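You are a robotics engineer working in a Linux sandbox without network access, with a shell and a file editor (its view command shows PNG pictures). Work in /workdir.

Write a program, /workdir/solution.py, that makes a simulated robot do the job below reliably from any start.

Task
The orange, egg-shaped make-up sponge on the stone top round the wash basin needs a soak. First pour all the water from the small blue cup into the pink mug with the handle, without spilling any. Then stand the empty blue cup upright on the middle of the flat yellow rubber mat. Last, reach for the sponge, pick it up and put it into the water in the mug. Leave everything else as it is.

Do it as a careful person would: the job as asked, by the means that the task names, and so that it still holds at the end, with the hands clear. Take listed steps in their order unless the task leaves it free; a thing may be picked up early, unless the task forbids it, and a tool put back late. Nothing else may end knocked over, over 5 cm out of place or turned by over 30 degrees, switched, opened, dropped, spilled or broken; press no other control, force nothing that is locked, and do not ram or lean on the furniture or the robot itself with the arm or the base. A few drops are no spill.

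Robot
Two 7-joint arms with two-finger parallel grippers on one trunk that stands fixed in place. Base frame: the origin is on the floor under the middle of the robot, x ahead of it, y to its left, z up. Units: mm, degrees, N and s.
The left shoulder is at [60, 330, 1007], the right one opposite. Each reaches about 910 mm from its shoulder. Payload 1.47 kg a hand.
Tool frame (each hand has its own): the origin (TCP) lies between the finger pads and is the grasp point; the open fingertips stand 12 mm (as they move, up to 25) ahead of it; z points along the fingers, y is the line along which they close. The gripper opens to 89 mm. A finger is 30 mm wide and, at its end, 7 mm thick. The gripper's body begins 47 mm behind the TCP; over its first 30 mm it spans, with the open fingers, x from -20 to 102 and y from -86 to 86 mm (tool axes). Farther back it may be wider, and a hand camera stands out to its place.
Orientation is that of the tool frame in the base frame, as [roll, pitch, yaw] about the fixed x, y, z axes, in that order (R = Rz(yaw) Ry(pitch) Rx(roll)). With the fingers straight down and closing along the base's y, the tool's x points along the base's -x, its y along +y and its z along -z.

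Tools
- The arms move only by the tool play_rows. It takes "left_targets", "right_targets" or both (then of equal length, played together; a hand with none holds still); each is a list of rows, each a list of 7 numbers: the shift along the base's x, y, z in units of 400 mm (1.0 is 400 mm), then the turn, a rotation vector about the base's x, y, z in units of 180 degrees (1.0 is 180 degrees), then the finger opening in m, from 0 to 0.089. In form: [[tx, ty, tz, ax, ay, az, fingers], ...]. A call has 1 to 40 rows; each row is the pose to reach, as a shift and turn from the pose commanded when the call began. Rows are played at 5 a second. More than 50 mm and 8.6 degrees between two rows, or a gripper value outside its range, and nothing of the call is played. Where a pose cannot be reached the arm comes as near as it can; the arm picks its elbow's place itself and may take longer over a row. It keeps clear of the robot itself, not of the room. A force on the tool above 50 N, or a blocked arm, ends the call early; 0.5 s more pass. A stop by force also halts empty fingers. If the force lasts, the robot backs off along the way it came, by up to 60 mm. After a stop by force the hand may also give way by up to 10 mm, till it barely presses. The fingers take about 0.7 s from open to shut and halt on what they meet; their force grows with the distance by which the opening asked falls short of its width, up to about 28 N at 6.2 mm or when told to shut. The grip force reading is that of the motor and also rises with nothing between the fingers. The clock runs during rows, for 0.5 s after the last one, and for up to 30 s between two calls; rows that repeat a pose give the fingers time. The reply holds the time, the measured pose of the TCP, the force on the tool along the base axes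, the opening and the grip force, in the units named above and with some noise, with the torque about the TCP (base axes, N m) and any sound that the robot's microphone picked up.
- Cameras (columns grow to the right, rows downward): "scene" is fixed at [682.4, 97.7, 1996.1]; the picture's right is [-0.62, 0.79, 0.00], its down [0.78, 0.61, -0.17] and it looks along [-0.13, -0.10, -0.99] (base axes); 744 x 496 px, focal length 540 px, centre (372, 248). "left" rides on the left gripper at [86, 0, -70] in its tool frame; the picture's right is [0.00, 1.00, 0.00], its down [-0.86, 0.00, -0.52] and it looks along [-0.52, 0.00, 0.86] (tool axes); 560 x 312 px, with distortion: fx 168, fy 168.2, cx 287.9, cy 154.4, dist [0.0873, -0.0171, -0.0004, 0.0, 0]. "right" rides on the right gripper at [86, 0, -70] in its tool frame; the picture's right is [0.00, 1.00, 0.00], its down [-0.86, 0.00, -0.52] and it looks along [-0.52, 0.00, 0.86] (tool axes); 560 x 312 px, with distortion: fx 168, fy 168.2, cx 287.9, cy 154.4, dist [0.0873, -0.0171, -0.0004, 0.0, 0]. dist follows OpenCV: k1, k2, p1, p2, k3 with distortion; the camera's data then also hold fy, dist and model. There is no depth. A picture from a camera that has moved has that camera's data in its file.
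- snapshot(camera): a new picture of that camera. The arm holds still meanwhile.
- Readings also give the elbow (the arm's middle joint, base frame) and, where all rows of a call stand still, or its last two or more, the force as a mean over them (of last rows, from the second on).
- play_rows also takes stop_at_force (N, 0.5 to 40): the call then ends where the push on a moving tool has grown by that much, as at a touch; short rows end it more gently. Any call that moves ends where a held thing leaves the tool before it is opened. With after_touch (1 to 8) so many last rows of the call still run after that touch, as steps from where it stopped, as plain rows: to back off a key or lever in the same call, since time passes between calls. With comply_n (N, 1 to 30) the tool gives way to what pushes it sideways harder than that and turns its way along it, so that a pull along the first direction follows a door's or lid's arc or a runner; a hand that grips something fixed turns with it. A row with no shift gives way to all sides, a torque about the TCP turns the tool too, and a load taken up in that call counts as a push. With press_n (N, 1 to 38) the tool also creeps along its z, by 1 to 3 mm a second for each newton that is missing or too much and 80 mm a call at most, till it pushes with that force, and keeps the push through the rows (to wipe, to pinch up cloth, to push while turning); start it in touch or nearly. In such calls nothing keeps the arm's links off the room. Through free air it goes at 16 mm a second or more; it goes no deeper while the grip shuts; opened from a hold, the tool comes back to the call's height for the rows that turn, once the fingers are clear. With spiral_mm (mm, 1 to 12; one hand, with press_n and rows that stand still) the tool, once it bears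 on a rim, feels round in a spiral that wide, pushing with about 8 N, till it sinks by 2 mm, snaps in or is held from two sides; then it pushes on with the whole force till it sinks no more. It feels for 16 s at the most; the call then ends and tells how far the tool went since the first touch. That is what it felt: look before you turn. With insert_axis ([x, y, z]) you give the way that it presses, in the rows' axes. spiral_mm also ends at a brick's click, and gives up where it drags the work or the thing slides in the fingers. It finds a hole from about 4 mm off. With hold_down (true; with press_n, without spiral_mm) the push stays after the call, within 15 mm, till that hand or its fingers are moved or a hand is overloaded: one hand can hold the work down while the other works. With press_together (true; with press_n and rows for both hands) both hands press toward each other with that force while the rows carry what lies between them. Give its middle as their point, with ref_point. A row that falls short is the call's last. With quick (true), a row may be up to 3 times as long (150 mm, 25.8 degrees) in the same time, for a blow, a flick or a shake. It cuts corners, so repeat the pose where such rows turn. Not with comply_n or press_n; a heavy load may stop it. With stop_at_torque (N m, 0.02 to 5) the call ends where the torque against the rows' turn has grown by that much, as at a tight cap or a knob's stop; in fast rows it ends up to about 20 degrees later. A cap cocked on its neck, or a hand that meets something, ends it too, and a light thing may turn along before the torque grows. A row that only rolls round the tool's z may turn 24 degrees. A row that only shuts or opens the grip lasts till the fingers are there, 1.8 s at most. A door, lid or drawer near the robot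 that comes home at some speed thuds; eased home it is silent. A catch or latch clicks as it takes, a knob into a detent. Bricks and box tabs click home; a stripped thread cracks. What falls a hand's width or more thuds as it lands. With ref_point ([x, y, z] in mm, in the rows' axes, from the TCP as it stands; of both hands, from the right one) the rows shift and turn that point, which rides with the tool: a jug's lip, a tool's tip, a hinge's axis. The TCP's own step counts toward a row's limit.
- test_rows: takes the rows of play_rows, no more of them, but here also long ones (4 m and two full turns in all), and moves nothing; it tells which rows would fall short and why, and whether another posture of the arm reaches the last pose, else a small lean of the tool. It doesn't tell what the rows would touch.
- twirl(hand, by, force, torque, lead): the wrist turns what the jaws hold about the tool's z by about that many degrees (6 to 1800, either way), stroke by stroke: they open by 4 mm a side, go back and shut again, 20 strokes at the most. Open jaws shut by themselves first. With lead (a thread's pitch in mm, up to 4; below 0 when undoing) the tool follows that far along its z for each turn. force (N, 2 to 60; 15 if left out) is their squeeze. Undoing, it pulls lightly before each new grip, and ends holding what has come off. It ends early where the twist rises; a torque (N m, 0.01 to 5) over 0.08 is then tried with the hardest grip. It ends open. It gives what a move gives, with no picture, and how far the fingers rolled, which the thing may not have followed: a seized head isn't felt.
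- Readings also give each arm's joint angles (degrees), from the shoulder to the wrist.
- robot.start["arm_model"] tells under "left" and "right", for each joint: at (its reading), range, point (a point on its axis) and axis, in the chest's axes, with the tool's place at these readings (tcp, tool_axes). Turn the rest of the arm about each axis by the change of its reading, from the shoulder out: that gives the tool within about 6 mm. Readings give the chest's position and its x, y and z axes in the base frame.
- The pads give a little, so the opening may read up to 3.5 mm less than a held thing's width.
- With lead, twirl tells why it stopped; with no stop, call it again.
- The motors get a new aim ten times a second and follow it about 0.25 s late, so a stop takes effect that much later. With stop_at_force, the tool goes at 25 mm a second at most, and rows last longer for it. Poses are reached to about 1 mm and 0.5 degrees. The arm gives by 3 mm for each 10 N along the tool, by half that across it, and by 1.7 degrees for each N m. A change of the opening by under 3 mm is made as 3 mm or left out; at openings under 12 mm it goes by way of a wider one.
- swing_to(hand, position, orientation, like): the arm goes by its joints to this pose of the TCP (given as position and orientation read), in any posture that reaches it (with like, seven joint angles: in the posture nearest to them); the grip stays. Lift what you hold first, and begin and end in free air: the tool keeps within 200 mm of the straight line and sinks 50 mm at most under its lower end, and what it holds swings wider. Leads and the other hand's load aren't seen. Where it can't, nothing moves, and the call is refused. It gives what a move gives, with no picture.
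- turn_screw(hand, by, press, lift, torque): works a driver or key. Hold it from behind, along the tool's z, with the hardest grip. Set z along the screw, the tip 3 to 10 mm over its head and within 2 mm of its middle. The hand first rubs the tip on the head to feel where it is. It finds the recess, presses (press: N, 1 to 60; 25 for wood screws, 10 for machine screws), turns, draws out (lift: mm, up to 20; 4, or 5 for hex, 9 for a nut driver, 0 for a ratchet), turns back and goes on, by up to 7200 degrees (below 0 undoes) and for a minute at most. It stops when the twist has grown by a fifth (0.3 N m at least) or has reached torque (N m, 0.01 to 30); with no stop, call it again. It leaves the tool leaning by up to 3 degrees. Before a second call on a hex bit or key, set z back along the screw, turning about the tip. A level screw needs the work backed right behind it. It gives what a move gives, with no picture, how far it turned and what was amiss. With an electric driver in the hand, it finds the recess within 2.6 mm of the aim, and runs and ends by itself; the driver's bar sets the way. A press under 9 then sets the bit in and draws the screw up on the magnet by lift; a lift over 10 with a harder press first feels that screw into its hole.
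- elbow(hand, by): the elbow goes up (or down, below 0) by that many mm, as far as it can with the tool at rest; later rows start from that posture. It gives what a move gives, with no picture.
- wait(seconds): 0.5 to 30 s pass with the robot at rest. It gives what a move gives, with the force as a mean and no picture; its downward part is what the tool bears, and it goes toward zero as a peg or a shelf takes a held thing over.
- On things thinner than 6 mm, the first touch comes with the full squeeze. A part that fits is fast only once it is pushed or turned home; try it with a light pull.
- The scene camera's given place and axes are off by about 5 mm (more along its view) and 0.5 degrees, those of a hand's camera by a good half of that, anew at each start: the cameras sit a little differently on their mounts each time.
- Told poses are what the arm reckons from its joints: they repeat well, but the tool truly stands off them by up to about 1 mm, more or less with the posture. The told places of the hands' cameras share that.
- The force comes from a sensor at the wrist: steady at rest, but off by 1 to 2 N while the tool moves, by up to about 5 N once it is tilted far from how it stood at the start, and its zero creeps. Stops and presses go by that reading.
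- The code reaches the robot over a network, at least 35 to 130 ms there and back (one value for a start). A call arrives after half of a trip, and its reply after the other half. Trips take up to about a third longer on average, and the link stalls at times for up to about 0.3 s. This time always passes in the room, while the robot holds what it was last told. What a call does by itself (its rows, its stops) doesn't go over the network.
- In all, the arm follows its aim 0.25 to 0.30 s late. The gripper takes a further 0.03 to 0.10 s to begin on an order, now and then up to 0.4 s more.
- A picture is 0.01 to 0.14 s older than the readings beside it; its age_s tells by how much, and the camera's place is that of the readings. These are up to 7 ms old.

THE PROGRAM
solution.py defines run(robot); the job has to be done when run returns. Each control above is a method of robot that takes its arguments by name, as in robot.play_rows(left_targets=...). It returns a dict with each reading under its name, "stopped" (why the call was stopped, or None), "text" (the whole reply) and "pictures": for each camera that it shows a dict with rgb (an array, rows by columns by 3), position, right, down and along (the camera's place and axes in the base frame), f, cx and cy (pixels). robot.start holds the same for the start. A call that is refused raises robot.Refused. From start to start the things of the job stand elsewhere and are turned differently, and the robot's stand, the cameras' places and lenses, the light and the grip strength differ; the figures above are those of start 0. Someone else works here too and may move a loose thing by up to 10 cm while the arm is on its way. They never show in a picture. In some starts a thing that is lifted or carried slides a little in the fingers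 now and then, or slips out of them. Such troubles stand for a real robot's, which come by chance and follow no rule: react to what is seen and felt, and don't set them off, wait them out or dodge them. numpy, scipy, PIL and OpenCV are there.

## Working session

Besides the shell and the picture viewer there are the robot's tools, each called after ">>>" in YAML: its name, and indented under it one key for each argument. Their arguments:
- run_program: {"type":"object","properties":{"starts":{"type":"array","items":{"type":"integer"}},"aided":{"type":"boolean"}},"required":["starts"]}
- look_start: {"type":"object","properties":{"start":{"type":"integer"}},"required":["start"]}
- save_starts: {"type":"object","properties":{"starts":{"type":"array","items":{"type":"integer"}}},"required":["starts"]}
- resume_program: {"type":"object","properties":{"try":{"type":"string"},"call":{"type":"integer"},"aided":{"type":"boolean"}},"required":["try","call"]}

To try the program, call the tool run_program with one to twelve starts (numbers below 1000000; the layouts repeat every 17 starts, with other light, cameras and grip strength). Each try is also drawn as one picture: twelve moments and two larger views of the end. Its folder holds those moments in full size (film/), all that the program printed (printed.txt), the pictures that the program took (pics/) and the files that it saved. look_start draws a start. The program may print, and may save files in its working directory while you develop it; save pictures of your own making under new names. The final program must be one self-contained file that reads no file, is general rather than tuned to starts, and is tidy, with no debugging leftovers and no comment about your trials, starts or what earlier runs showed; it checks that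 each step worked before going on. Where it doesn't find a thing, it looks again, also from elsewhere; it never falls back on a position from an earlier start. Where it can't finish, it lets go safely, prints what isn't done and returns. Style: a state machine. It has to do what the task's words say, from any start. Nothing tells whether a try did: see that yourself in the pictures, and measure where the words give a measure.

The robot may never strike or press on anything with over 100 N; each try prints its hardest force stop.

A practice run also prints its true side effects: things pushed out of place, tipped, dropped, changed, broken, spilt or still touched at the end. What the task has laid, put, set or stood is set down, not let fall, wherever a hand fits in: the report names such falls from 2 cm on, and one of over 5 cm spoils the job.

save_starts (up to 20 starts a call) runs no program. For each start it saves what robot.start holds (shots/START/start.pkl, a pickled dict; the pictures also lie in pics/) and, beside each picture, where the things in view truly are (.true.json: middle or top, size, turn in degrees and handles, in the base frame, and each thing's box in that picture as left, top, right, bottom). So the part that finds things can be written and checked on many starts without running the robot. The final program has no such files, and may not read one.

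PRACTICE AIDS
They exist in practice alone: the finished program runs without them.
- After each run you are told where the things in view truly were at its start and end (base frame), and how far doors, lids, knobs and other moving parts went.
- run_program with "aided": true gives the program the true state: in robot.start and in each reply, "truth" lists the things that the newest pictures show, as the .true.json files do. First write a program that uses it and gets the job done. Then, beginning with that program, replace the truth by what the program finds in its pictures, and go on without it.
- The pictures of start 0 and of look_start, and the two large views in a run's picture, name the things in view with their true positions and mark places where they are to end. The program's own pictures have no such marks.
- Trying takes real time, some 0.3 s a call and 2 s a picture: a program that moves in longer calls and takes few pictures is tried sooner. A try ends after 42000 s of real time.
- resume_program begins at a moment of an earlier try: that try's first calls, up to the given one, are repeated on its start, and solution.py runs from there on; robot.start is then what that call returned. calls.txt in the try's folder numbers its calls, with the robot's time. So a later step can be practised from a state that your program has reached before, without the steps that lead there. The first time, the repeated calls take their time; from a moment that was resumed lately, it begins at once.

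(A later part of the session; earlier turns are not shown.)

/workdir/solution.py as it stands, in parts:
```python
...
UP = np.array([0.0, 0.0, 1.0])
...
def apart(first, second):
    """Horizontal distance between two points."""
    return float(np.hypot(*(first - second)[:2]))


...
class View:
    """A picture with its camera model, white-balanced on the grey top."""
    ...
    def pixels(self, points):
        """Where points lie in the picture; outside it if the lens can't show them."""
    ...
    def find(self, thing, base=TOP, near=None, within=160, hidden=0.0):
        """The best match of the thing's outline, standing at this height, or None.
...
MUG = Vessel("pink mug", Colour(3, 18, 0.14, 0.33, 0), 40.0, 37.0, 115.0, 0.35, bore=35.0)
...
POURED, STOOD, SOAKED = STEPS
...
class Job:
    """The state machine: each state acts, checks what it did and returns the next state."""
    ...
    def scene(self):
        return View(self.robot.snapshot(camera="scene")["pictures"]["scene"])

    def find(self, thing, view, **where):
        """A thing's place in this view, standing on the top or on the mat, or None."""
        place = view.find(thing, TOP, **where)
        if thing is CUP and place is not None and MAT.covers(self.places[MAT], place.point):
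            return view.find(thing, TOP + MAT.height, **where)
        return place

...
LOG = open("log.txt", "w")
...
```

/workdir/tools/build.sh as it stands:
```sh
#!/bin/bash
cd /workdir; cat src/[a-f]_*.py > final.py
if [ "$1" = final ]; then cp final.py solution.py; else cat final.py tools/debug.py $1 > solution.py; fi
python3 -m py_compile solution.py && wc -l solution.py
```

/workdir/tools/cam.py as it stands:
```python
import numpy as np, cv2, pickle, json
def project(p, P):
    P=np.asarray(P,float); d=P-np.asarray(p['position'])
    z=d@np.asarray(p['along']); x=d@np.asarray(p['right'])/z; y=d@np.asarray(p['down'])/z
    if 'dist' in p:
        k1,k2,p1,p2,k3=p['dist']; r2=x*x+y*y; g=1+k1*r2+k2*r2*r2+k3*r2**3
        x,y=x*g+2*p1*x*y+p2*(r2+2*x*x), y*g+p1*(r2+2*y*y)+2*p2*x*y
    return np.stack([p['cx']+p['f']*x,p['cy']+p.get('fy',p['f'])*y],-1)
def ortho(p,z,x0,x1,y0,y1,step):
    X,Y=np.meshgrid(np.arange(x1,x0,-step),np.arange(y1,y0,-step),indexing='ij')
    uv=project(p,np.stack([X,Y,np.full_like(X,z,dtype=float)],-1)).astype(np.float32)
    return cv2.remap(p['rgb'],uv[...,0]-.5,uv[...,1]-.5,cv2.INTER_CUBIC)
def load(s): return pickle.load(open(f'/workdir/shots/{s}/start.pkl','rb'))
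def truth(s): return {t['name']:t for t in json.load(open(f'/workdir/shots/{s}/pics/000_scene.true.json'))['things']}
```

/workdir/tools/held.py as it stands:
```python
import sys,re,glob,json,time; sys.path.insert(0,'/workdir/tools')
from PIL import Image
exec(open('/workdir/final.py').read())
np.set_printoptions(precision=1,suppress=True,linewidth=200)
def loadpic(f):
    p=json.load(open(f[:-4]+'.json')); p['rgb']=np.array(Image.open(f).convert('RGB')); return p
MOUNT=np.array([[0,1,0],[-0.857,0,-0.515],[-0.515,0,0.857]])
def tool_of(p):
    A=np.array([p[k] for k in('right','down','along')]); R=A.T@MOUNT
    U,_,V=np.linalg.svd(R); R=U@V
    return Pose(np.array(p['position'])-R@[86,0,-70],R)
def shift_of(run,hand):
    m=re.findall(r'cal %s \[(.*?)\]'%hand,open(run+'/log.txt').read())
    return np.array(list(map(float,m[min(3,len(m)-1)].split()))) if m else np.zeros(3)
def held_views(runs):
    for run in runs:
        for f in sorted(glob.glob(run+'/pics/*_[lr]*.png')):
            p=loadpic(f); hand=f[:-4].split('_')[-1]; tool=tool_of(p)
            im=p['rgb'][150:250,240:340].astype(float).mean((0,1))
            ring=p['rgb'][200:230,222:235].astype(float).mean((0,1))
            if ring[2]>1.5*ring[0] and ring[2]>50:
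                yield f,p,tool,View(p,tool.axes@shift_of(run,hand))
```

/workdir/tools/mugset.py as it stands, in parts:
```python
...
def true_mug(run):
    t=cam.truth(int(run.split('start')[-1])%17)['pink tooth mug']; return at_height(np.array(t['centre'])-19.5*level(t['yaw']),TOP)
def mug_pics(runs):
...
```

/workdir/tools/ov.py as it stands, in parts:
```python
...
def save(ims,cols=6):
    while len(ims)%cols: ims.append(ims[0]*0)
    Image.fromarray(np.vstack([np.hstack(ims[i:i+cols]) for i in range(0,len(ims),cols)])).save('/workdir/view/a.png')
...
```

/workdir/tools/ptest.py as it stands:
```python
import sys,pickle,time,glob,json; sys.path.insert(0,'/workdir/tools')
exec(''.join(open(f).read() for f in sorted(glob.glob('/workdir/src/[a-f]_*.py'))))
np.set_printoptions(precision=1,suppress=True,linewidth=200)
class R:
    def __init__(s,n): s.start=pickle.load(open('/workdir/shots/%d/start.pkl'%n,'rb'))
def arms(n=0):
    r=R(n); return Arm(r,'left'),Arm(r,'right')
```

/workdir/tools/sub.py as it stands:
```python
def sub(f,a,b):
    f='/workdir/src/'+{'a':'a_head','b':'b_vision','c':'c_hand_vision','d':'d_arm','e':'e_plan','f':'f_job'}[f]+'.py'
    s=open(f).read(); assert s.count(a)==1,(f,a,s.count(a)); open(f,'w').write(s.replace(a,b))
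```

>>> run_program:
  starts: [2010,2012,2014,2015,2000]

```text
start 2010: the program ran to its end; ended at 139 s after 90 calls; force stops 0; side effects: none; picture: runs/027_start2010/film.png
truly, at the start (base frame, mm): dosing cup middle [544.0, -209.0, 834.0], turned -27.0 degrees; pink tooth mug middle [558.0, 84.0, 862.0], turned 45.0 degrees; silicone soap mat middle [625.0, -373.0, 806.0], turned 92.0 degrees; make-up sponge middle [847.0, 273.0, 821.0]
truly, at the end (base frame, mm): dosing cup middle [625.0, -370.0, 838.0], turned -43.0 degrees; pink tooth mug middle [559.0, 84.0, 862.0], turned 43.0 degrees; silicone soap mat middle [625.0, -373.0, 806.0], turned 92.0 degrees; make-up sponge middle [553.0, 61.0, 828.0]; face mask sachet middle [572.0, -578.0, 878.0], turned 180.0 degrees; face mask sachet middle [575.0, -587.0, 879.0], turned 180.0 degrees; serum cap middle [665.0, -560.0, 937.0], turned -65.0 degrees; face towel middle [675.0, -454.0, 1428.0], its own corners [[567.0, -542.0, 1338.0], [788.0, -380.0, 1352.0], [778.0, -376.0, 1303.0], [567.0, -535.0, 1317.0]], 9% lying open
truly, parts that move: switch box cover turns from 0 (shut) to 120 (open) degrees: -0 at the start, -0 to -0 on the way, -0 at the end; vanity right door turns from 0 (shut) to 84 (open) degrees: 0 at the start, 0 to 0 on the way, 0 at the end; basin tap lever turns from 0 (shut) to 25 (open) degrees: -0 at the start, -0 to -0 on the way, -0 at the end
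done: pour the water into the mug
done: stand the cup on the mat
done: put the sponge into the mug

start 2012: the program ran to its end; ended at 130 s after 83 calls; force stops 0; side effects: none; picture: runs/027_start2012/film.png
truly, at the start (base frame, mm): dosing cup middle [557.0, -45.0, 834.0], turned 116.0 degrees; pink tooth mug middle [578.0, 105.0, 862.0], turned -11.0 degrees; silicone soap mat middle [573.0, -308.0, 806.0], turned -119.0 degrees; make-up sponge middle [669.0, 223.0, 821.0]; face towel middle [675.0, -404.0, 1428.0], its own corners [[567.0, -492.0, 1338.0], [788.0, -330.0, 1352.0], [778.0, -326.0, 1303.0], [567.0, -485.0, 1317.0]], 9% lying open
truly, at the end (base frame, mm): dosing cup middle [570.0, -307.0, 838.0], turned 89.0 degrees; pink tooth mug middle [578.0, 105.0, 862.0], turned -11.0 degrees; silicone soap mat middle [573.0, -308.0, 806.0], turned -119.0 degrees; make-up sponge middle [556.0, 110.0, 830.0]; face mask sachet middle [572.0, -528.0, 878.0], turned -180.0 degrees; face mask sachet middle [575.0, -537.0, 879.0], turned -180.0 degrees; serum bottle middle [665.0, -510.0, 871.0], turned -65.0 degrees; face towel middle [675.0, -404.0, 1428.0], its own corners [[567.0, -492.0, 1338.0], [788.0, -330.0, 1352.0], [778.0, -326.0, 1303.0], [567.0, -485.0, 1317.0]], 9% lying open
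truly, parts that move: switch box cover turns from 0 (shut) to 120 (open) degrees: -0 at the start, -0 to -0 on the way, -0 at the end; vanity left door turns from 0 (shut) to 100 (open) degrees: 0 at the start, 0 to 0 on the way, 0 at the end; basin tap lever turns from 0 (shut) to 25 (open) degrees: -0 at the start, -0 to -0 on the way, -0 at the end
done: pour the water into the mug
done: stand the cup on the mat
done: put the sponge into the mug

start 2014: the program ran to its end; ended at 132 s after 83 calls; force stops 0; side effects: none; picture: runs/027_start2014/film.png
truly, at the start (base frame, mm): dosing cup middle [567.0, -61.0, 834.0], turned -76.0 degrees; pink tooth mug middle [581.0, 154.0, 862.0], turned -163.0 degrees; silicone soap mat middle [586.0, -302.0, 806.0], turned -82.0 degrees; make-up sponge middle [686.0, 400.0, 821.0]
truly, at the end (base frame, mm): dosing cup middle [582.0, -301.0, 838.0], turned -102.0 degrees; pink tooth mug middle [581.0, 154.0, 862.0], turned -163.0 degrees; silicone soap mat middle [586.0, -302.0, 806.0], turned -82.0 degrees; make-up sponge middle [596.0, 161.0, 828.0]; switch box cover middle [685.0, -504.0, 1219.0], turned to -0.0 degrees (shut 0.0, open 120.0); face mask sachet middle [572.0, -528.0, 878.0], turned 180.0 degrees; face mask sachet middle [575.0, -537.0, 879.0], turned 180.0 degrees; serum cap middle [665.0, -510.0, 937.0], turned -65.0 degrees; serum bottle middle [665.0, -510.0, 871.0], turned -65.0 degrees; face towel middle [675.0, -404.0, 1428.0], its own corners [[567.0, -492.0, 1338.0], [788.0, -330.0, 1352.0], [778.0, -326.0, 1303.0], [567.0, -485.0, 1317.0]], 9% lying open; hair oil cap middle [732.0, -523.0, 954.0], turned -80.0 degrees
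truly, parts that move: switch box cover turns from 0 (shut) to 120 (open) degrees: -0 at the start, -0 to -0 on the way, -0 at the end; vanity left door turns from 0 (shut) to 100 (open) degrees: 0 at the start, 0 to 0 on the way, 0 at the end; basin tap lever turns from 0 (shut) to 25 (open) degrees: -0 at the start, -0 to -0 on the way, -0 at the end
done: pour the water into the mug
done: stand the cup on the mat
done: put the sponge into the mug

start 2015: the program ran to its end; ended at 135 s after 83 calls; force stops 0; side effects: none; picture: runs/027_start2015/film.png
truly, at the start (base frame, mm): dosing cup middle [546.0, -140.0, 834.0], turned -66.0 degrees; pink tooth mug middle [543.0, -13.0, 862.0], turned -170.0 degrees; silicone soap mat middle [577.0, -359.0, 806.0], turned -151.0 degrees; make-up sponge middle [865.0, 257.0, 821.0]
truly, at the end (base frame, mm): dosing cup middle [572.0, -354.0, 838.0], turned -90.0 degrees; pink tooth mug middle [543.0, -13.0, 862.0], turned -170.0 degrees; silicone soap mat middle [577.0, -359.0, 806.0], turned -151.0 degrees; make-up sponge middle [557.0, -17.0, 830.0]; switch box cover middle [685.0, -554.0, 1219.0], turned to -0.0 degrees (shut 0.0, open 120.0); face mask sachet middle [572.0, -578.0, 878.0], turned -180.0 degrees; face mask sachet middle [575.0, -587.0, 879.0], turned -180.0 degrees; serum cap middle [665.0, -560.0, 937.0], turned -65.0 degrees; face towel middle [675.0, -454.0, 1428.0], its own corners [[567.0, -542.0, 1338.0], [788.0, -380.0, 1352.0], [778.0, -376.0, 1303.0], [567.0, -535.0, 1317.0]], 9% lying open
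truly, parts that move: switch box cover turns from 0 (shut) to 120 (open) degrees: -0 at the start, -0 to -0 on the way, -0 at the end; basin tap lever turns from 0 (shut) to 25 (open) degrees: -0 at the start, -0 to -0 on the way, -0 at the end; vanity left door turns from 0 (shut) to 100 (open) degrees: 0 at the start, 0 to 0 on the way, 0 at the end
done: pour the water into the mug
done: stand the cup on the mat
done: put the sponge into the mug

start 2000: the program ran to its end; ended at 132 s after 83 calls; force stops 0; side effects: none; picture: runs/027_start2000/film.png
truly, at the start (base frame, mm): dosing cup middle [569.0, -180.0, 834.0], turned -106.0 degrees; pink tooth mug middle [547.0, -6.0, 862.0], turned -7.0 degrees; silicone soap mat middle [574.0, -403.0, 806.0], turned -94.0 degrees; make-up sponge middle [868.0, 356.0, 821.0]
truly, at the end (base frame, mm): dosing cup middle [569.0, -405.0, 838.0], turned -130.0 degrees; pink tooth mug middle [547.0, -6.0, 862.0], turned -7.0 degrees; silicone soap mat middle [574.0, -403.0, 806.0], turned -94.0 degrees; make-up sponge middle [528.0, -16.0, 829.0]; face mask sachet middle [572.0, -578.0, 878.0], turned 180.0 degrees; face mask sachet middle [575.0, -587.0, 879.0], turned 180.0 degrees; serum cap middle [665.0, -560.0, 937.0], turned -65.0 degrees; face towel middle [675.0, -454.0, 1428.0], its own corners [[567.0, -542.0, 1338.0], [788.0, -380.0, 1352.0], [778.0, -376.0, 1303.0], [567.0, -535.0, 1317.0]], 9% lying open
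truly, parts that move: vanity left door turns from 0 (shut) to 100 (open) degrees: 0 at the start, 0 to 0 on the way, 0 at the end; basin tap lever turns from 0 (shut) to 25 (open) degrees: -0 at the start, -0 to -0 on the way, -0 at the end; flush lever turns from 0 (shut) to 35 (open) degrees: -0 at the start, -0 to -0 on the way, -0 at the end
done: pour the water into the mug
done: stand the cup on the mat
done: put the sponge into the mug
```

```bash
cd /workdir && python3 - <<'E'
import sys; sys.path.insert(0,'tools')
from sub import sub
sub('f','''            place = self.find(thing, self.scene())
''','''            place = self.find(thing, self.scene(), near=before.point)
''')
sub('e','''CUP_SQUEEZED = 36.0          # far under its width: the squeeze must last if the tapered cup rises''','''CUP_SQUEEZED = 36.0          # well under its width, so the squeeze lasts if the tapered cup rises''')
E
tools/build.sh final; awk 'length>100{print FNR": "$0}' solution.py; python3 - <<'E'
import ast,re,collections
s=open('/workdir/solution.py').read(); t=ast.parse(s); w=collections.Counter(re.findall(r'[A-Za-z_]\w*',s))
names=set()
for n in ast.walk(t):
    if isinstance(n,(ast.FunctionDef,ast.ClassDef)): names.add(n.name)
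    if isinstance(n,ast.Name) and isinstance(n.ctx,ast.Store): names.add(n.id)
    if isinstance(n,ast.Attribute) and isinstance(n.ctx,ast.Store): names.add(n.attr)
    if isinstance(n,ast.alias): names.add(n.asname or n.name)
print('used once:',[n for n in names if w[n]<2]); print(re.findall(r'open\(|truth|LOG|pickle',s))
E
sed -n '/^class Job/,/def take_sponge/p' solution.py
```

```text
1163 solution.py
used once: []
[]
class Job:
    """The state machine: each state acts, checks what it did and returns the next state."""

    def __init__(self, robot):
        self.robot = robot
        self.arms = self.left, self.right = Arm(robot, "left"), Arm(robot, "right")
        self.arm = self.right       # the arm at work
        self.holding = None         # the thing in its fingers
        self.held = CUP_AS_TAKEN    # how the cup sits in them
        self.places = {}            # the best knowledge of where the things are
        self.overhead = {}          # where the scene camera saw them last
        self.done = set()
        self.visits, self.setbacks = Counter(), Counter()   # of each state

    def run(self):
        state = self.begin
        while state is not None:
            self.visits[state] += 1
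            try:
                state = state()
            except (Setback, self.robot.Refused) as trouble:
                print(f"{state.__name__}: {trouble}")
                self.setbacks[state] += 1
                state = None if self.setbacks[state] >= TRIES else self.recover
            if self.visits[state] >= 4 * TRIES:
                state = None
        self.finish()

    def in_turn(self, *choices):
        """The first choice, and another one after each setback."""
        return choices[sum(self.setbacks.values()) % len(choices)]

    # ------------------------------------------------------------ states

    def begin(self):
        for arm in self.arms:
            arm.swing(arm.rest)
        return self.choose

    def choose(self):
        """With both hands empty and at rest, pick the next step and the arm for it."""
        scene = self.scene()
        mug, mat, cup = (self.locate(thing, scene) for thing in (MUG, MAT, CUP))
        if POURED not in self.done:
            self.arm = self.pouring_arm(cup.point, mug.point, mat.point)
            return self.take_cup
        if apart(cup.point, mat.point) > 18:
            self.done.discard(STOOD)
        if STOOD not in self.done:
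            self.arm = self.nearer_arm(mat.point)
            return self.take_cup
        if SOAKED in self.done or self.sponge_is_in_mug(scene):
            self.done.add(SOAKED)
            return None
        self.arm = self.nearer_arm(self.locate(SPONGE, scene).point, mug.point)
        return self.take_sponge

    def take_cup(self):
        arm = self.arm
        self.hover(CUP, pitch=self.in_turn(30, 40, 20), short=60)
        self.close_in(CUP, lambda cup: cup_poses(arm, cup.point, CUP_AS_TAKEN, self.places[MUG]))
        arm.grip(2 * CUP.radius + 1)
        arm.grip(CUP_SQUEEZED)
        self.holding, self.held = CUP, CUP_AS_TAKEN
        self.check_cup()
        arm.move(backed(arm.pose, 0, 25), speed=60)
        self.check_cup()
        if self.cup_needs_new_grip():
            return self.put_cup_back
        return self.stand_cup if POURED in self.done else self.pour

    def pour(self):
        arm = self.arm
        self.track(MUG, lambda mug: self.carrying_poses(mug, MUG_VIEWS))
        self.check_cup()
        if self.cup_needs_new_grip():
            return self.put_cup_back
        for _, pour in plan_pours(arm, arm.joints, self.places[MUG].point, self.held)[:3]:
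            arm.move(pour.pose(pour.START), speed=120)
            if arm.can_play(pour.poses()):
                break
        else:
            return self.put_cup_back
        if not self.is_still_there(MUG) or self.check_cup(arm.look()) > 4:
            return self.pour
        arm.play(pour.poses())
        arm.wait(3)
        arm.play(pour.poses()[::-1])
        view = arm.look()
        self.check_cup(view)
        if water_shows(view, compose(arm.pose, self.held)):
            raise Setback("there is water left in the cup")
        self.done.add(POURED)
        return self.stand_cup

    def put_cup_back(self):
        """Set the cup down where it was, for a new grip or for the other hand."""
        self.bring_cup_over(self.places[CUP].point)
        self.set_cup_down()
        self.park()
        return self.choose

    def stand_cup(self):
        if self.arm is not self.nearer_arm(self.places[MAT].point):
            return self.put_cup_back
        mat = self.track(MAT, lambda mat: self.carrying_poses(mat, MAT_VIEWS))
        self.bring_cup_over(mat.point + UP * MAT.height)
        if not self.is_still_there(MAT):
            return self.stand_cup
        self.set_cup_down()
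        if self.find(CUP, self.arm.look(), near=mat.point, within=10) is None:
            raise Setback("the cup doesn't stand on the middle of the mat")
        self.done.add(STOOD)
        self.park()
        return self.choose

    def take_sponge(self):
```

```bash
cd /workdir && python3 - <<'E'
import glob,re,numpy as np
S=[];D=[];lo={}
for d in sorted(glob.glob('runs/017_*')+glob.glob('runs/02[0357]_*')):
    L=open(d+'/log.txt').read().splitlines()
    for l in L:
        m=re.search(r'find (.*) (hand|scene): \[.* s(\S+)',l)
        if m: lo.setdefault(m[1]+' '+m[2],[]).append(float(m[3]))
    e=[i for i,l in enumerate(L) if l.startswith('END stand_cup')]
    if not e or 'END soak' not in '\n'.join(L): continue
    i=e[-1]; P=lambda l:np.array(re.search(r'\[(.*?)\]',l)[1].split(),float)
    c=[l for l in L[i-6:i] if 'cup hand' in l][-1]; m=[l for l in L[:i] if 'mat hand' in l][-1]
    a=[l for l in L[i:i+7] if 'mat scene' in l][0]; b=[l for l in L[i:i+7] if 'cup scene' in l][-1]
    S.append((float(c.rsplit(' s',1)[1]),float(b.rsplit(' s',1)[1]))); D.append((np.linalg.norm(P(c)-P(m)),np.linalg.norm(P(a)-P(b))))
S=np.array(S);D=np.array(D); np.set_printoptions(precision=2,suppress=True)
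print(len(S),'cup on mat scores hand',np.sort(S[:,0])[:6],'scene',np.sort(S[:,1])[:6]); print('offsets hand',np.sort(D[:,0])[-6:],'scene',np.sort(D[:,1])[-6:])
for k,v in lo.items(): print(k,len(v),np.sort(v)[:6])
E
```

```text
50 cup on mat scores hand [0.53 0.56 0.59 0.61 0.61 0.62] scene [0.62 0.62 0.63 0.63 0.64 0.65]
offsets hand [ 3.2   3.71  3.83  4.06  5.82 12.25] scene [ 6.3   6.88  7.13  7.2   8.68 12.66]
pink mug scene 228 [0.2  0.21 0.23 0.26 0.32 0.33]
yellow mat scene 228 [0.42 0.44 0.45 0.47 0.47 0.56]
blue cup scene 265 [0.61 0.62 0.62 0.62 0.62 0.62]
blue cup hand 307 [0.52 0.53 0.53 0.53 0.54 0.54]
pink mug hand 124 [0.35 0.39 0.41 0.54 0.54 0.54]
yellow mat hand 68 [0.48 0.5  0.52 0.72 0.72 0.72]
sponge scene 50 [0.76 0.76 0.8  0.86 0.86 0.88]
sponge hand 150 [0.86 0.87 0.88 0.9  0.92 0.92]
```

```bash
cd /workdir && python3 - <<'E'
import sys; sys.path.insert(0,'tools')
from sub import sub
sub('f','''        if apart(cup.point, mat.point) > 18:
            self.done.discard(STOOD)
''','''        if apart(cup.point, mat.point) < CENTRED:
            self.done.add(STOOD)
        elif apart(cup.point, mat.point) > 2 * CENTRED:
            self.done.discard(STOOD)
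''')
sub('f','near=mat.point, within=10) is None','near=mat.point, within=CENTRED, hidden=0.3) is None')
sub('f','''SWING_HEIGHT = 1000.0
''','''CENTRED = 10.0         # how near the mat's middle the cup is to stand
SWING_HEIGHT = 1000.0
''')
sub('f','''MUG_VIEWS = ((-80, -105), (-80, 105), (-130, -70))
''','''MUG_VIEWS = ((-80, -105), (-80, 105), (-130, -70))    # see Job.carrying_poses
''')
E
tools/build.sh final; awk 'length>100{print FNR": "$0}' solution.py; cp solution.py /tmp/final_candidate.py; md5sum solution.py; python3 tools/mock.py 0,0 1,0 3,0 7,0
```

```text
1166 solution.py
4708d6ae845c3039cbf1e7091dd0a605  solution.py
4 jobs; 0 with setbacks; 0 failed
```

>>> run_program:
  starts: [3013,3014,3015,3016,3017,3018,4021,4022,4023,4024,4025,4026]

```text
start 3013: the program ran to its end; ended at 107 s after 65 calls; force stops 0; side effects: none; picture: runs/028_start3013/film.png
truly, at the start (base frame, mm): dosing cup middle [544.0, -209.0, 834.0], turned -27.0 degrees; pink tooth mug middle [558.0, 84.0, 862.0], turned 45.0 degrees; silicone soap mat middle [625.0, -373.0, 806.0], turned 92.0 degrees; make-up sponge middle [847.0, 273.0, 821.0]
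truly, at the end (base frame, mm): dosing cup middle [623.0, -371.0, 838.0], turned -40.0 degrees; pink tooth mug middle [559.0, 84.0, 862.0], turned 42.0 degrees; silicone soap mat middle [625.0, -373.0, 806.0], turned 92.0 degrees; make-up sponge middle [545.0, 68.0, 828.0]; face mask sachet middle [572.0, -578.0, 878.0], turned -180.0 degrees; face mask sachet middle [575.0, -587.0, 879.0], turned -180.0 degrees; serum cap middle [665.0, -560.0, 937.0], turned -65.0 degrees; face towel middle [675.0, -454.0, 1428.0], its own corners [[567.0, -542.0, 1338.0], [788.0, -380.0, 1352.0], [778.0, -376.0, 1303.0], [567.0, -535.0, 1317.0]], 9% lying open
truly, parts that move: switch box cover turns from 0 (shut) to 120 (open) degrees: -0 at the start, -0 to -0 on the way, -0 at the end; vanity right door turns from 0 (shut) to 84 (open) degrees: 0 at the start, 0 to 0 on the way, 0 at the end; basin tap lever turns from 0 (shut) to 25 (open) degrees: -0 at the start, -0 to -0 on the way, -0 at the end
done: pour the water into the mug
done: stand the cup on the mat
done: put the sponge into the mug

start 3014: the program ran to its end; ended at 112 s after 65 calls; force stops 0; side effects: none; picture: runs/028_start3014/film.png
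truly, at the start (base frame, mm): dosing cup middle [551.0, -85.0, 834.0], turned 135.0 degrees; pink tooth mug middle [632.0, 190.0, 862.0], turned -164.0 degrees; silicone soap mat middle [594.0, -302.0, 806.0], turned -2.0 degrees; make-up sponge middle [795.0, 294.0, 821.0]
truly, at the end (base frame, mm): dosing cup middle [594.0, -304.0, 838.0], turned 96.0 degrees; pink tooth mug middle [632.0, 190.0, 862.0], turned -164.0 degrees; silicone soap mat middle [594.0, -302.0, 806.0], turned -2.0 degrees; make-up sponge middle [647.0, 207.0, 828.0]; face mask sachet middle [572.0, -528.0, 878.0], turned 180.0 degrees; face mask sachet middle [575.0, -537.0, 879.0], turned 180.0 degrees; serum cap middle [665.0, -510.0, 937.0], turned -65.0 degrees; serum bottle middle [665.0, -510.0, 871.0], turned -65.0 degrees; face towel middle [675.0, -404.0, 1428.0], its own corners [[567.0, -492.0, 1338.0], [788.0, -330.0, 1352.0], [778.0, -326.0, 1303.0], [567.0, -485.0, 1317.0]], 9% lying open; hair oil cap middle [732.0, -523.0, 954.0], turned -80.0 degrees
truly, parts that move: vanity left door turns from 0 (shut) to 100 (open) degrees: 0 at the start, 0 to 0 on the way, 0 at the end; basin tap lever turns from 0 (shut) to 25 (open) degrees: -0 at the start, -0 to -0 on the way, -0 at the end
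done: pour the water into the mug
done: stand the cup on the mat
done: put the sponge into the mug

start 3015: the program ran to its end; ended at 106 s after 65 calls; force stops 0; side effects: none; picture: runs/028_start3015/film.png
truly, at the start (base frame, mm): dosing cup middle [557.0, -45.0, 834.0], turned 116.0 degrees; pink tooth mug middle [578.0, 105.0, 862.0], turned -11.0 degrees; silicone soap mat middle [573.0, -308.0, 806.0], turned -119.0 degrees; make-up sponge middle [669.0, 223.0, 821.0]
truly, at the end (base frame, mm): dosing cup middle [572.0, -308.0, 838.0], turned 79.0 degrees; pink tooth mug middle [578.0, 105.0, 862.0], turned -11.0 degrees; silicone soap mat middle [573.0, -308.0, 806.0], turned -119.0 degrees; make-up sponge middle [557.0, 113.0, 830.0]; face mask sachet middle [572.0, -528.0, 878.0], turned -180.0 degrees; face mask sachet middle [575.0, -537.0, 879.0], turned -180.0 degrees; serum cap middle [665.0, -510.0, 937.0], turned -65.0 degrees; serum bottle middle [665.0, -510.0, 871.0], turned -65.0 degrees
truly, parts that move: switch box cover turns from 0 (shut) to 120 (open) degrees: -0 at the start, -0 to -0 on the way, -0 at the end; vanity left door turns from 0 (shut) to 100 (open) degrees: 0 at the start, 0 to 0 on the way, 0 at the end; basin tap lever turns from 0 (shut) to 25 (open) degrees: -0 at the start, -0 to -0 on the way, -0 at the end
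done: pour the water into the mug
done: stand the cup on the mat
done: put the sponge into the mug

start 3016: the program ran to its end; ended at 148 s after 89 calls; force stops 0; side effects: none; picture: runs/028_start3016/film.png
truly, at the start (base frame, mm): dosing cup middle [522.0, -182.0, 834.0], turned -26.0 degrees; pink tooth mug middle [592.0, 108.0, 862.0], turned -158.0 degrees; silicone soap mat middle [590.0, -400.0, 806.0], turned -90.0 degrees; make-up sponge middle [793.0, 232.0, 821.0]
truly, at the end (base frame, mm): dosing cup middle [582.0, -399.0, 838.0], turned -43.0 degrees; pink tooth mug middle [592.0, 108.0, 862.0], turned -158.0 degrees; silicone soap mat middle [590.0, -400.0, 806.0], turned -90.0 degrees; make-up sponge middle [616.0, 115.0, 831.0]; face mask sachet middle [572.0, -578.0, 878.0], turned 180.0 degrees; face mask sachet middle [575.0, -587.0, 879.0], turned 180.0 degrees; serum cap middle [665.0, -560.0, 937.0], turned -65.0 degrees; face towel middle [675.0, -454.0, 1428.0], its own corners [[567.0, -542.0, 1338.0], [788.0, -380.0, 1352.0], [778.0, -376.0, 1303.0], [567.0, -535.0, 1317.0]], 9% lying open
truly, parts that move: switch box cover turns from 0 (shut) to 120 (open) degrees: -0 at the start, -0 to -0 on the way, -0 at the end; vanity left door turns from 0 (shut) to 100 (open) degrees: 0 at the start, 0 to 0 on the way, 0 at the end; vanity right door turns from 0 (shut) to 84 (open) degrees: 0 at the start, 0 to 0 on the way, 0 at the end; basin tap lever turns from 0 (shut) to 25 (open) degrees: -0 at the start, -0 to -0 on the way, -0 at the end
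done: pour the water into the mug
done: stand the cup on the mat
done: put the sponge into the mug

start 3017: the program ran to its end; ended at 115 s after 67 calls; force stops 0; side effects: none; picture: runs/028_start3017/film.png
truly, at the start (base frame, mm): dosing cup middle [567.0, -61.0, 834.0], turned -76.0 degrees; pink tooth mug middle [581.0, 154.0, 862.0], turned -163.0 degrees; silicone soap mat middle [586.0, -302.0, 806.0], turned -82.0 degrees; make-up sponge middle [686.0, 400.0, 821.0]
truly, at the end (base frame, mm): dosing cup middle [586.0, -305.0, 838.0], turned -105.0 degrees; pink tooth mug middle [581.0, 154.0, 862.0], turned -163.0 degrees; silicone soap mat middle [586.0, -302.0, 806.0], turned -82.0 degrees; make-up sponge middle [597.0, 166.0, 828.0]; face mask sachet middle [572.0, -528.0, 878.0], turned 180.0 degrees; face mask sachet middle [575.0, -537.0, 879.0], turned 180.0 degrees; serum cap middle [665.0, -510.0, 937.0], turned -65.0 degrees; serum bottle middle [665.0, -510.0, 871.0], turned -65.0 degrees
truly, parts that move: switch box cover turns from 0 (shut) to 120 (open) degrees: -0 at the start, -0 to -0 on the way, -0 at the end; vanity left door turns from 0 (shut) to 100 (open) degrees: 0 at the start, 0 to 0 on the way, 0 at the end; basin tap lever turns from 0 (shut) to 25 (open) degrees: -0 at the start, -0 to -0 on the way, -0 at the end
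done: pour the water into the mug
done: stand the cup on the mat
done: put the sponge into the mug

start 3018: the program ran to its end; ended at 106 s after 65 calls; force stops 0; side effects: none; picture: runs/028_start3018/film.png
truly, at the start (base frame, mm): dosing cup middle [546.0, -140.0, 834.0], turned -66.0 degrees; pink tooth mug middle [543.0, -13.0, 862.0], turned -170.0 degrees; silicone soap mat middle [577.0, -359.0, 806.0], turned -151.0 degrees; make-up sponge middle [866.0, 257.0, 821.0]
truly, at the end (base frame, mm): dosing cup middle [579.0, -359.0, 838.0], turned -90.0 degrees; pink tooth mug middle [543.0, -13.0, 862.0], turned -170.0 degrees; silicone soap mat middle [577.0, -359.0, 806.0], turned -151.0 degrees; make-up sponge middle [563.0, -8.0, 830.0]; face mask sachet middle [572.0, -578.0, 878.0], turned 180.0 degrees; face mask sachet middle [575.0, -587.0, 879.0], turned 180.0 degrees; serum cap middle [665.0, -560.0, 937.0], turned -65.0 degrees; face towel middle [675.0, -454.0, 1428.0], its own corners [[567.0, -542.0, 1338.0], [788.0, -380.0, 1352.0], [778.0, -376.0, 1303.0], [567.0, -535.0, 1317.0]], 9% lying open
truly, parts that move: switch box cover turns from 0 (shut) to 120 (open) degrees: -0 at the start, -0 to -0 on the way, -0 at the end; vanity left door turns from 0 (shut) to 100 (open) degrees: 0 at the start, 0 to 0 on the way, 0 at the end; basin tap lever turns from 0 (shut) to 25 (open) degrees: -0 at the start, -0 to -0 on the way, -0 at the end
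done: pour the water into the mug
done: stand the cup on the mat
done: put the sponge into the mug

start 4021: the program ran to its end; ended at 108 s after 65 calls; force stops 0; side effects: none; picture: runs/028_start4021/film.png
truly, at the start (base frame, mm): dosing cup middle [546.0, -140.0, 834.0], turned -66.0 degrees; pink tooth mug middle [543.0, -13.0, 862.0], turned -170.0 degrees; silicone soap mat middle [577.0, -359.0, 806.0], turned -151.0 degrees; make-up sponge middle [865.0, 257.0, 821.0]
truly, at the end (base frame, mm): dosing cup middle [575.0, -358.0, 838.0], turned -85.0 degrees; pink tooth mug middle [543.0, -13.0, 862.0], turned -170.0 degrees; silicone soap mat middle [577.0, -359.0, 806.0], turned -151.0 degrees; make-up sponge middle [557.0, -18.0, 829.0]; face mask sachet middle [572.0, -578.0, 878.0], turned -180.0 degrees; face mask sachet middle [575.0, -587.0, 879.0], turned -180.0 degrees; serum cap middle [665.0, -560.0, 937.0], turned -65.0 degrees; face towel middle [675.0, -454.0, 1428.0], its own corners [[567.0, -542.0, 1338.0], [788.0, -380.0, 1352.0], [778.0, -376.0, 1303.0], [567.0, -535.0, 1317.0]], 9% lying open
truly, parts that move: switch box cover turns from 0 (shut) to 120 (open) degrees: -0 at the start, -0 to -0 on the way, -0 at the end; vanity left door turns from 0 (shut) to 100 (open) degrees: 0 at the start, 0 to 0 on the way, 0 at the end; basin tap lever turns from 0 (shut) to 25 (open) degrees: -0 at the start, -0 to -0 on the way, -0 at the end
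done: pour the water into the mug
done: stand the cup on the mat
done: put the sponge into the mug

start 4022: the program ran to its end; ended at 119 s after 71 calls; force stops 0; side effects: none; picture: runs/028_start4022/film.png
truly, at the start (base frame, mm): dosing cup middle [572.0, 12.0, 834.0], turned -177.0 degrees; pink tooth mug middle [633.0, 177.0, 862.0], turned 75.0 degrees; silicone soap mat middle [636.0, -338.0, 806.0], turned 96.0 degrees; make-up sponge middle [795.0, 288.0, 821.0]
truly, at the end (base frame, mm): dosing cup middle [638.0, -340.0, 838.0], turned 142.0 degrees; pink tooth mug middle [633.0, 177.0, 862.0], turned 75.0 degrees; silicone soap mat middle [636.0, -338.0, 806.0], turned 96.0 degrees; make-up sponge middle [632.0, 147.0, 830.0]; switch box cover middle [685.0, -504.0, 1219.0], turned to -0.0 degrees (shut 0.0, open 120.0); face mask sachet middle [572.0, -528.0, 878.0], turned 180.0 degrees; face mask sachet middle [575.0, -537.0, 879.0], turned 180.0 degrees; serum cap middle [665.0, -510.0, 937.0], turned -65.0 degrees; serum bottle middle [665.0, -510.0, 871.0], turned -65.0 degrees; face towel middle [675.0, -404.0, 1428.0], its own corners [[567.0, -492.0, 1338.0], [788.0, -330.0, 1352.0], [778.0, -326.0, 1303.0], [567.0, -485.0, 1317.0]], 9% lying open; hair oil cap middle [732.0, -523.0, 954.0], turned -80.0 degrees
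truly, parts that move: switch box cover turns from 0 (shut) to 120 (open) degrees: -0 at the start, -0 to -0 on the way, -0 at the end; vanity left door turns from 0 (shut) to 100 (open) degrees: 0 at the start, 0 to 0 on the way, 0 at the end; basin tap lever turns from 0 (shut) to 25 (open) degrees: -0 at the start, -0 to -0 on the way, -0 at the end
done: pour the water into the mug
done: stand the cup on the mat
done: put the sponge into the mug

start 4023: the program ran to its end; ended at 109 s after 65 calls; force stops 0; side effects: none; picture: runs/028_start4023/film.png
truly, at the start (base frame, mm): dosing cup middle [569.0, -180.0, 834.0], turned -106.0 degrees; pink tooth mug middle [547.0, -6.0, 862.0], turned -7.0 degrees; silicone soap mat middle [574.0, -403.0, 806.0], turned -94.0 degrees; make-up sponge middle [868.0, 356.0, 821.0]
truly, at the end (base frame, mm): dosing cup middle [573.0, -403.0, 838.0], turned -124.0 degrees; pink tooth mug middle [547.0, -6.0, 862.0], turned -7.0 degrees; silicone soap mat middle [574.0, -403.0, 806.0], turned -94.0 degrees; make-up sponge middle [526.0, -12.0, 828.0]; face mask sachet middle [572.0, -578.0, 878.0], turned 180.0 degrees; face mask sachet middle [575.0, -587.0, 879.0], turned 180.0 degrees; serum cap middle [665.0, -560.0, 937.0], turned -65.0 degrees; face towel middle [675.0, -454.0, 1428.0], its own corners [[567.0, -542.0, 1338.0], [788.0, -380.0, 1352.0], [778.0, -376.0, 1303.0], [567.0, -535.0, 1317.0]], 9% lying open
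truly, parts that move: switch box cover turns from 0 (shut) to 120 (open) degrees: -0 at the start, -0 to -0 on the way, -0 at the end; vanity left door turns from 0 (shut) to 100 (open) degrees: 0 at the start, 0 to 0 on the way, 0 at the end; basin tap lever turns from 0 (shut) to 25 (open) degrees: -0 at the start, -0 to -0 on the way, -0 at the end; flush lever turns from 0 (shut) to 35 (open) degrees: -0 at the start, -0 to -0 on the way, -0 at the end
done: pour the water into the mug
done: stand the cup on the mat
done: put the sponge into the mug

start 4024: the program ran to its end; ended at 145 s after 90 calls; force stops 0; side effects: none; picture: runs/028_start4024/film.png
truly, at the start (base frame, mm): dosing cup middle [564.0, -111.0, 834.0], turned -59.0 degrees; pink tooth mug middle [572.0, 290.0, 862.0], turned -143.0 degrees; silicone soap mat middle [590.0, -300.0, 806.0], turned -90.0 degrees; make-up sponge middle [706.0, 287.0, 821.0]; face towel middle [675.0, -354.0, 1428.0], its own corners [[567.0, -442.0, 1338.0], [788.0, -280.0, 1352.0], [778.0, -276.0, 1303.0], [567.0, -435.0, 1317.0]], 9% lying open
truly, at the end (base frame, mm): dosing cup middle [588.0, -302.0, 838.0], turned -78.0 degrees; pink tooth mug middle [572.0, 290.0, 862.0], turned -143.0 degrees; silicone soap mat middle [590.0, -300.0, 806.0], turned -90.0 degrees; make-up sponge middle [587.0, 310.0, 829.0]; switch box cover middle [685.0, -454.0, 1219.0], turned to -0.0 degrees (shut 0.0, open 120.0); face mask sachet middle [572.0, -478.0, 878.0], turned 180.0 degrees; face mask sachet middle [575.0, -487.0, 879.0], turned 180.0 degrees; serum cap middle [665.0, -460.0, 937.0], turned -65.0 degrees; serum bottle middle [665.0, -460.0, 871.0], turned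 -65.0 degrees; hair oil cap middle [732.0, -473.0, 954.0], turned -80.0 degrees; face towel middle [675.0, -354.0, 1428.0], its own corners [[567.0, -442.0, 1338.0], [788.0, -280.0, 1352.0], [778.0, -276.0, 1303.0], [567.0, -435.0, 1317.0]], 9% lying open; eye drop box middle [710.0, -427.0, 835.0], turned -65.0 degrees
truly, parts that move: switch box cover turns from 0 (shut) to 120 (open) degrees: -0 at the start, -0 to -0 on the way, -0 at the end; basin tap lever turns from 0 (shut) to 25 (open) degrees: -0 at the start, -0 to -0 on the way, -0 at the end
pour: the pink mug doesn't show in the hand camera
done: pour the water into the mug
done: stand the cup on the mat
done: put the sponge into the mug

start 4025: the program ran to its end; ended at 144 s after 86 calls; force stops 0; side effects: none; picture: runs/028_start4025/film.png
truly, at the start (base frame, mm): dosing cup middle [559.0, -73.0, 834.0], turned 25.0 degrees; pink tooth mug middle [714.0, 194.0, 862.0], turned 122.0 degrees; silicone soap mat middle [590.0, -400.0, 806.0], turned -90.0 degrees; make-up sponge middle [761.0, 352.0, 821.0]
truly, at the end (base frame, mm): dosing cup middle [588.0, -399.0, 838.0], turned -10.0 degrees; pink tooth mug middle [714.0, 194.0, 862.0], turned 122.0 degrees; silicone soap mat middle [590.0, -400.0, 806.0], turned -90.0 degrees; make-up sponge middle [730.0, 183.0, 831.0]; face mask sachet middle [572.0, -578.0, 878.0], turned -180.0 degrees; serum cap middle [665.0, -560.0, 937.0], turned -65.0 degrees; face towel middle [675.0, -454.0, 1428.0], its own corners [[567.0, -542.0, 1338.0], [788.0, -380.0, 1352.0], [778.0, -376.0, 1303.0], [567.0, -535.0, 1317.0]], 9% lying open
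truly, parts that move: switch box cover turns from 0 (shut) to 120 (open) degrees: -0 at the start, -0 to -0 on the way, -0 at the end; vanity left door turns from 0 (shut) to 100 (open) degrees: 0 at the start, 0 to 0 on the way, 0 at the end; basin tap lever turns from 0 (shut) to 25 (open) degrees: -0 at the start, -0 to -0 on the way, -0 at the end
done: pour the water into the mug
done: stand the cup on the mat
done: put the sponge into the mug

start 4026: the program ran to its end; ended at 122 s after 71 calls; force stops 0; side effects: none; picture: runs/028_start4026/film.png
truly, at the start (base frame, mm): dosing cup middle [579.0, -199.0, 834.0], turned 140.0 degrees; pink tooth mug middle [562.0, 103.0, 862.0], turned 73.0 degrees; silicone soap mat middle [590.0, -350.0, 806.0], turned -90.0 degrees; make-up sponge middle [722.0, 326.0, 821.0]
truly, at the end (base frame, mm): dosing cup middle [585.0, -350.0, 838.0], turned 118.0 degrees; pink tooth mug middle [562.0, 103.0, 862.0], turned 73.0 degrees; silicone soap mat middle [590.0, -350.0, 806.0], turned -90.0 degrees; make-up sponge middle [550.0, 74.0, 828.0]; face mask sachet middle [572.0, -528.0, 878.0], turned 180.0 degrees; face towel middle [675.0, -404.0, 1428.0], its own corners [[567.0, -492.0, 1338.0], [788.0, -330.0, 1352.0], [778.0, -326.0, 1303.0], [567.0, -485.0, 1317.0]], 9% lying open
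truly, parts that move: switch box cover turns from 0 (shut) to 120 (open) degrees: -0 at the start, -0 to -0 on the way, -0 at the end; basin tap lever turns from 0 (shut) to 25 (open) degrees: -0 at the start, -0 to -0 on the way, -0 at the end
done: pour the water into the mug
done: stand the cup on the mat
done: put the sponge into the mug
```

```bash
cd /workdir && md5sum solution.py && cat > /tmp/t.py <<'E'
import sys; sys.path.insert(0,'/workdir/tools')
from mugset import *
ims=[]
for run in sorted(glob.glob('runs/028_*')):
    f=sorted(glob.glob(run+'/pics/*left.png'))[-1]; v=View(loadpic(f)); c=v.pixels(true_mug(run)+UP*MUG.height).astype(int)
    ims.append(cv2.resize(loadpic(f)['rgb'][max(0,c[1]-55):,max(0,c[0]-55):][:110,:110],(180,180)))
top=np.vstack([np.hstack(ims[:6]),np.hstack(ims[6:])])
run='runs/028_start4024'; row=[]
for f,p,sh,m in mug_pics([run]):
    pass
E
sed -i '/^run=/,$d' /tmp/t.py; cat >> /tmp/t.py <<'E'
run='runs/028_start4024'; m=true_mug(run); row=[]; MUG.least_score=0
for f in sorted(glob.glob(run+'/pics/*left.png')):
    p=loadpic(f); t=tool_of(p)
    if 955<t.point[2]<1000 and 110<apart(t.point,m)<160 and t.axes[2,2]>-.5:
        pl=View(p).find(MUG,near=m); print(f,pl and (round(pl.score,2),round(apart(pl.point,m),1))); row.append(cv2.resize(p['rgb'],(540,301)))
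Image.fromarray(np.vstack([top,np.hstack([row[0],row[-1]])])).save('view/a.png')
E
python3 /tmp/t.py
```

```text
4708d6ae845c3039cbf1e7091dd0a605  solution.py
runs/028_start4024/pics/020_left.png (0.25, 5.8)
runs/028_start4024/pics/024_left.png (0.72, 2.8)
runs/028_start4024/pics/025_left.png (0.77, 2.6)
```

View /workdir/view/a.png

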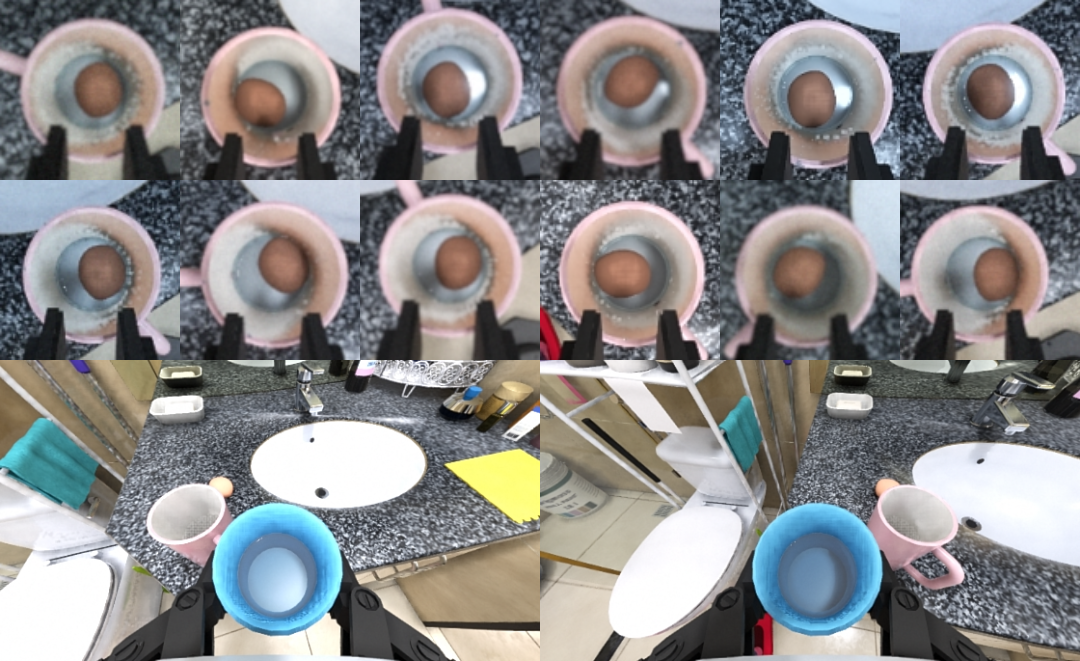

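```bash
cd /workdir && md5sum solution.py /tmp/final_candidate.py && wc -l solution.py && ls runs | tail -5
```

```text
4708d6ae845c3039cbf1e7091dd0a605  solution.py
4708d6ae845c3039cbf1e7091dd0a605  /tmp/final_candidate.py
1166 solution.py
028_start4022
028_start4023
028_start4024
028_start4025
028_start4026
```

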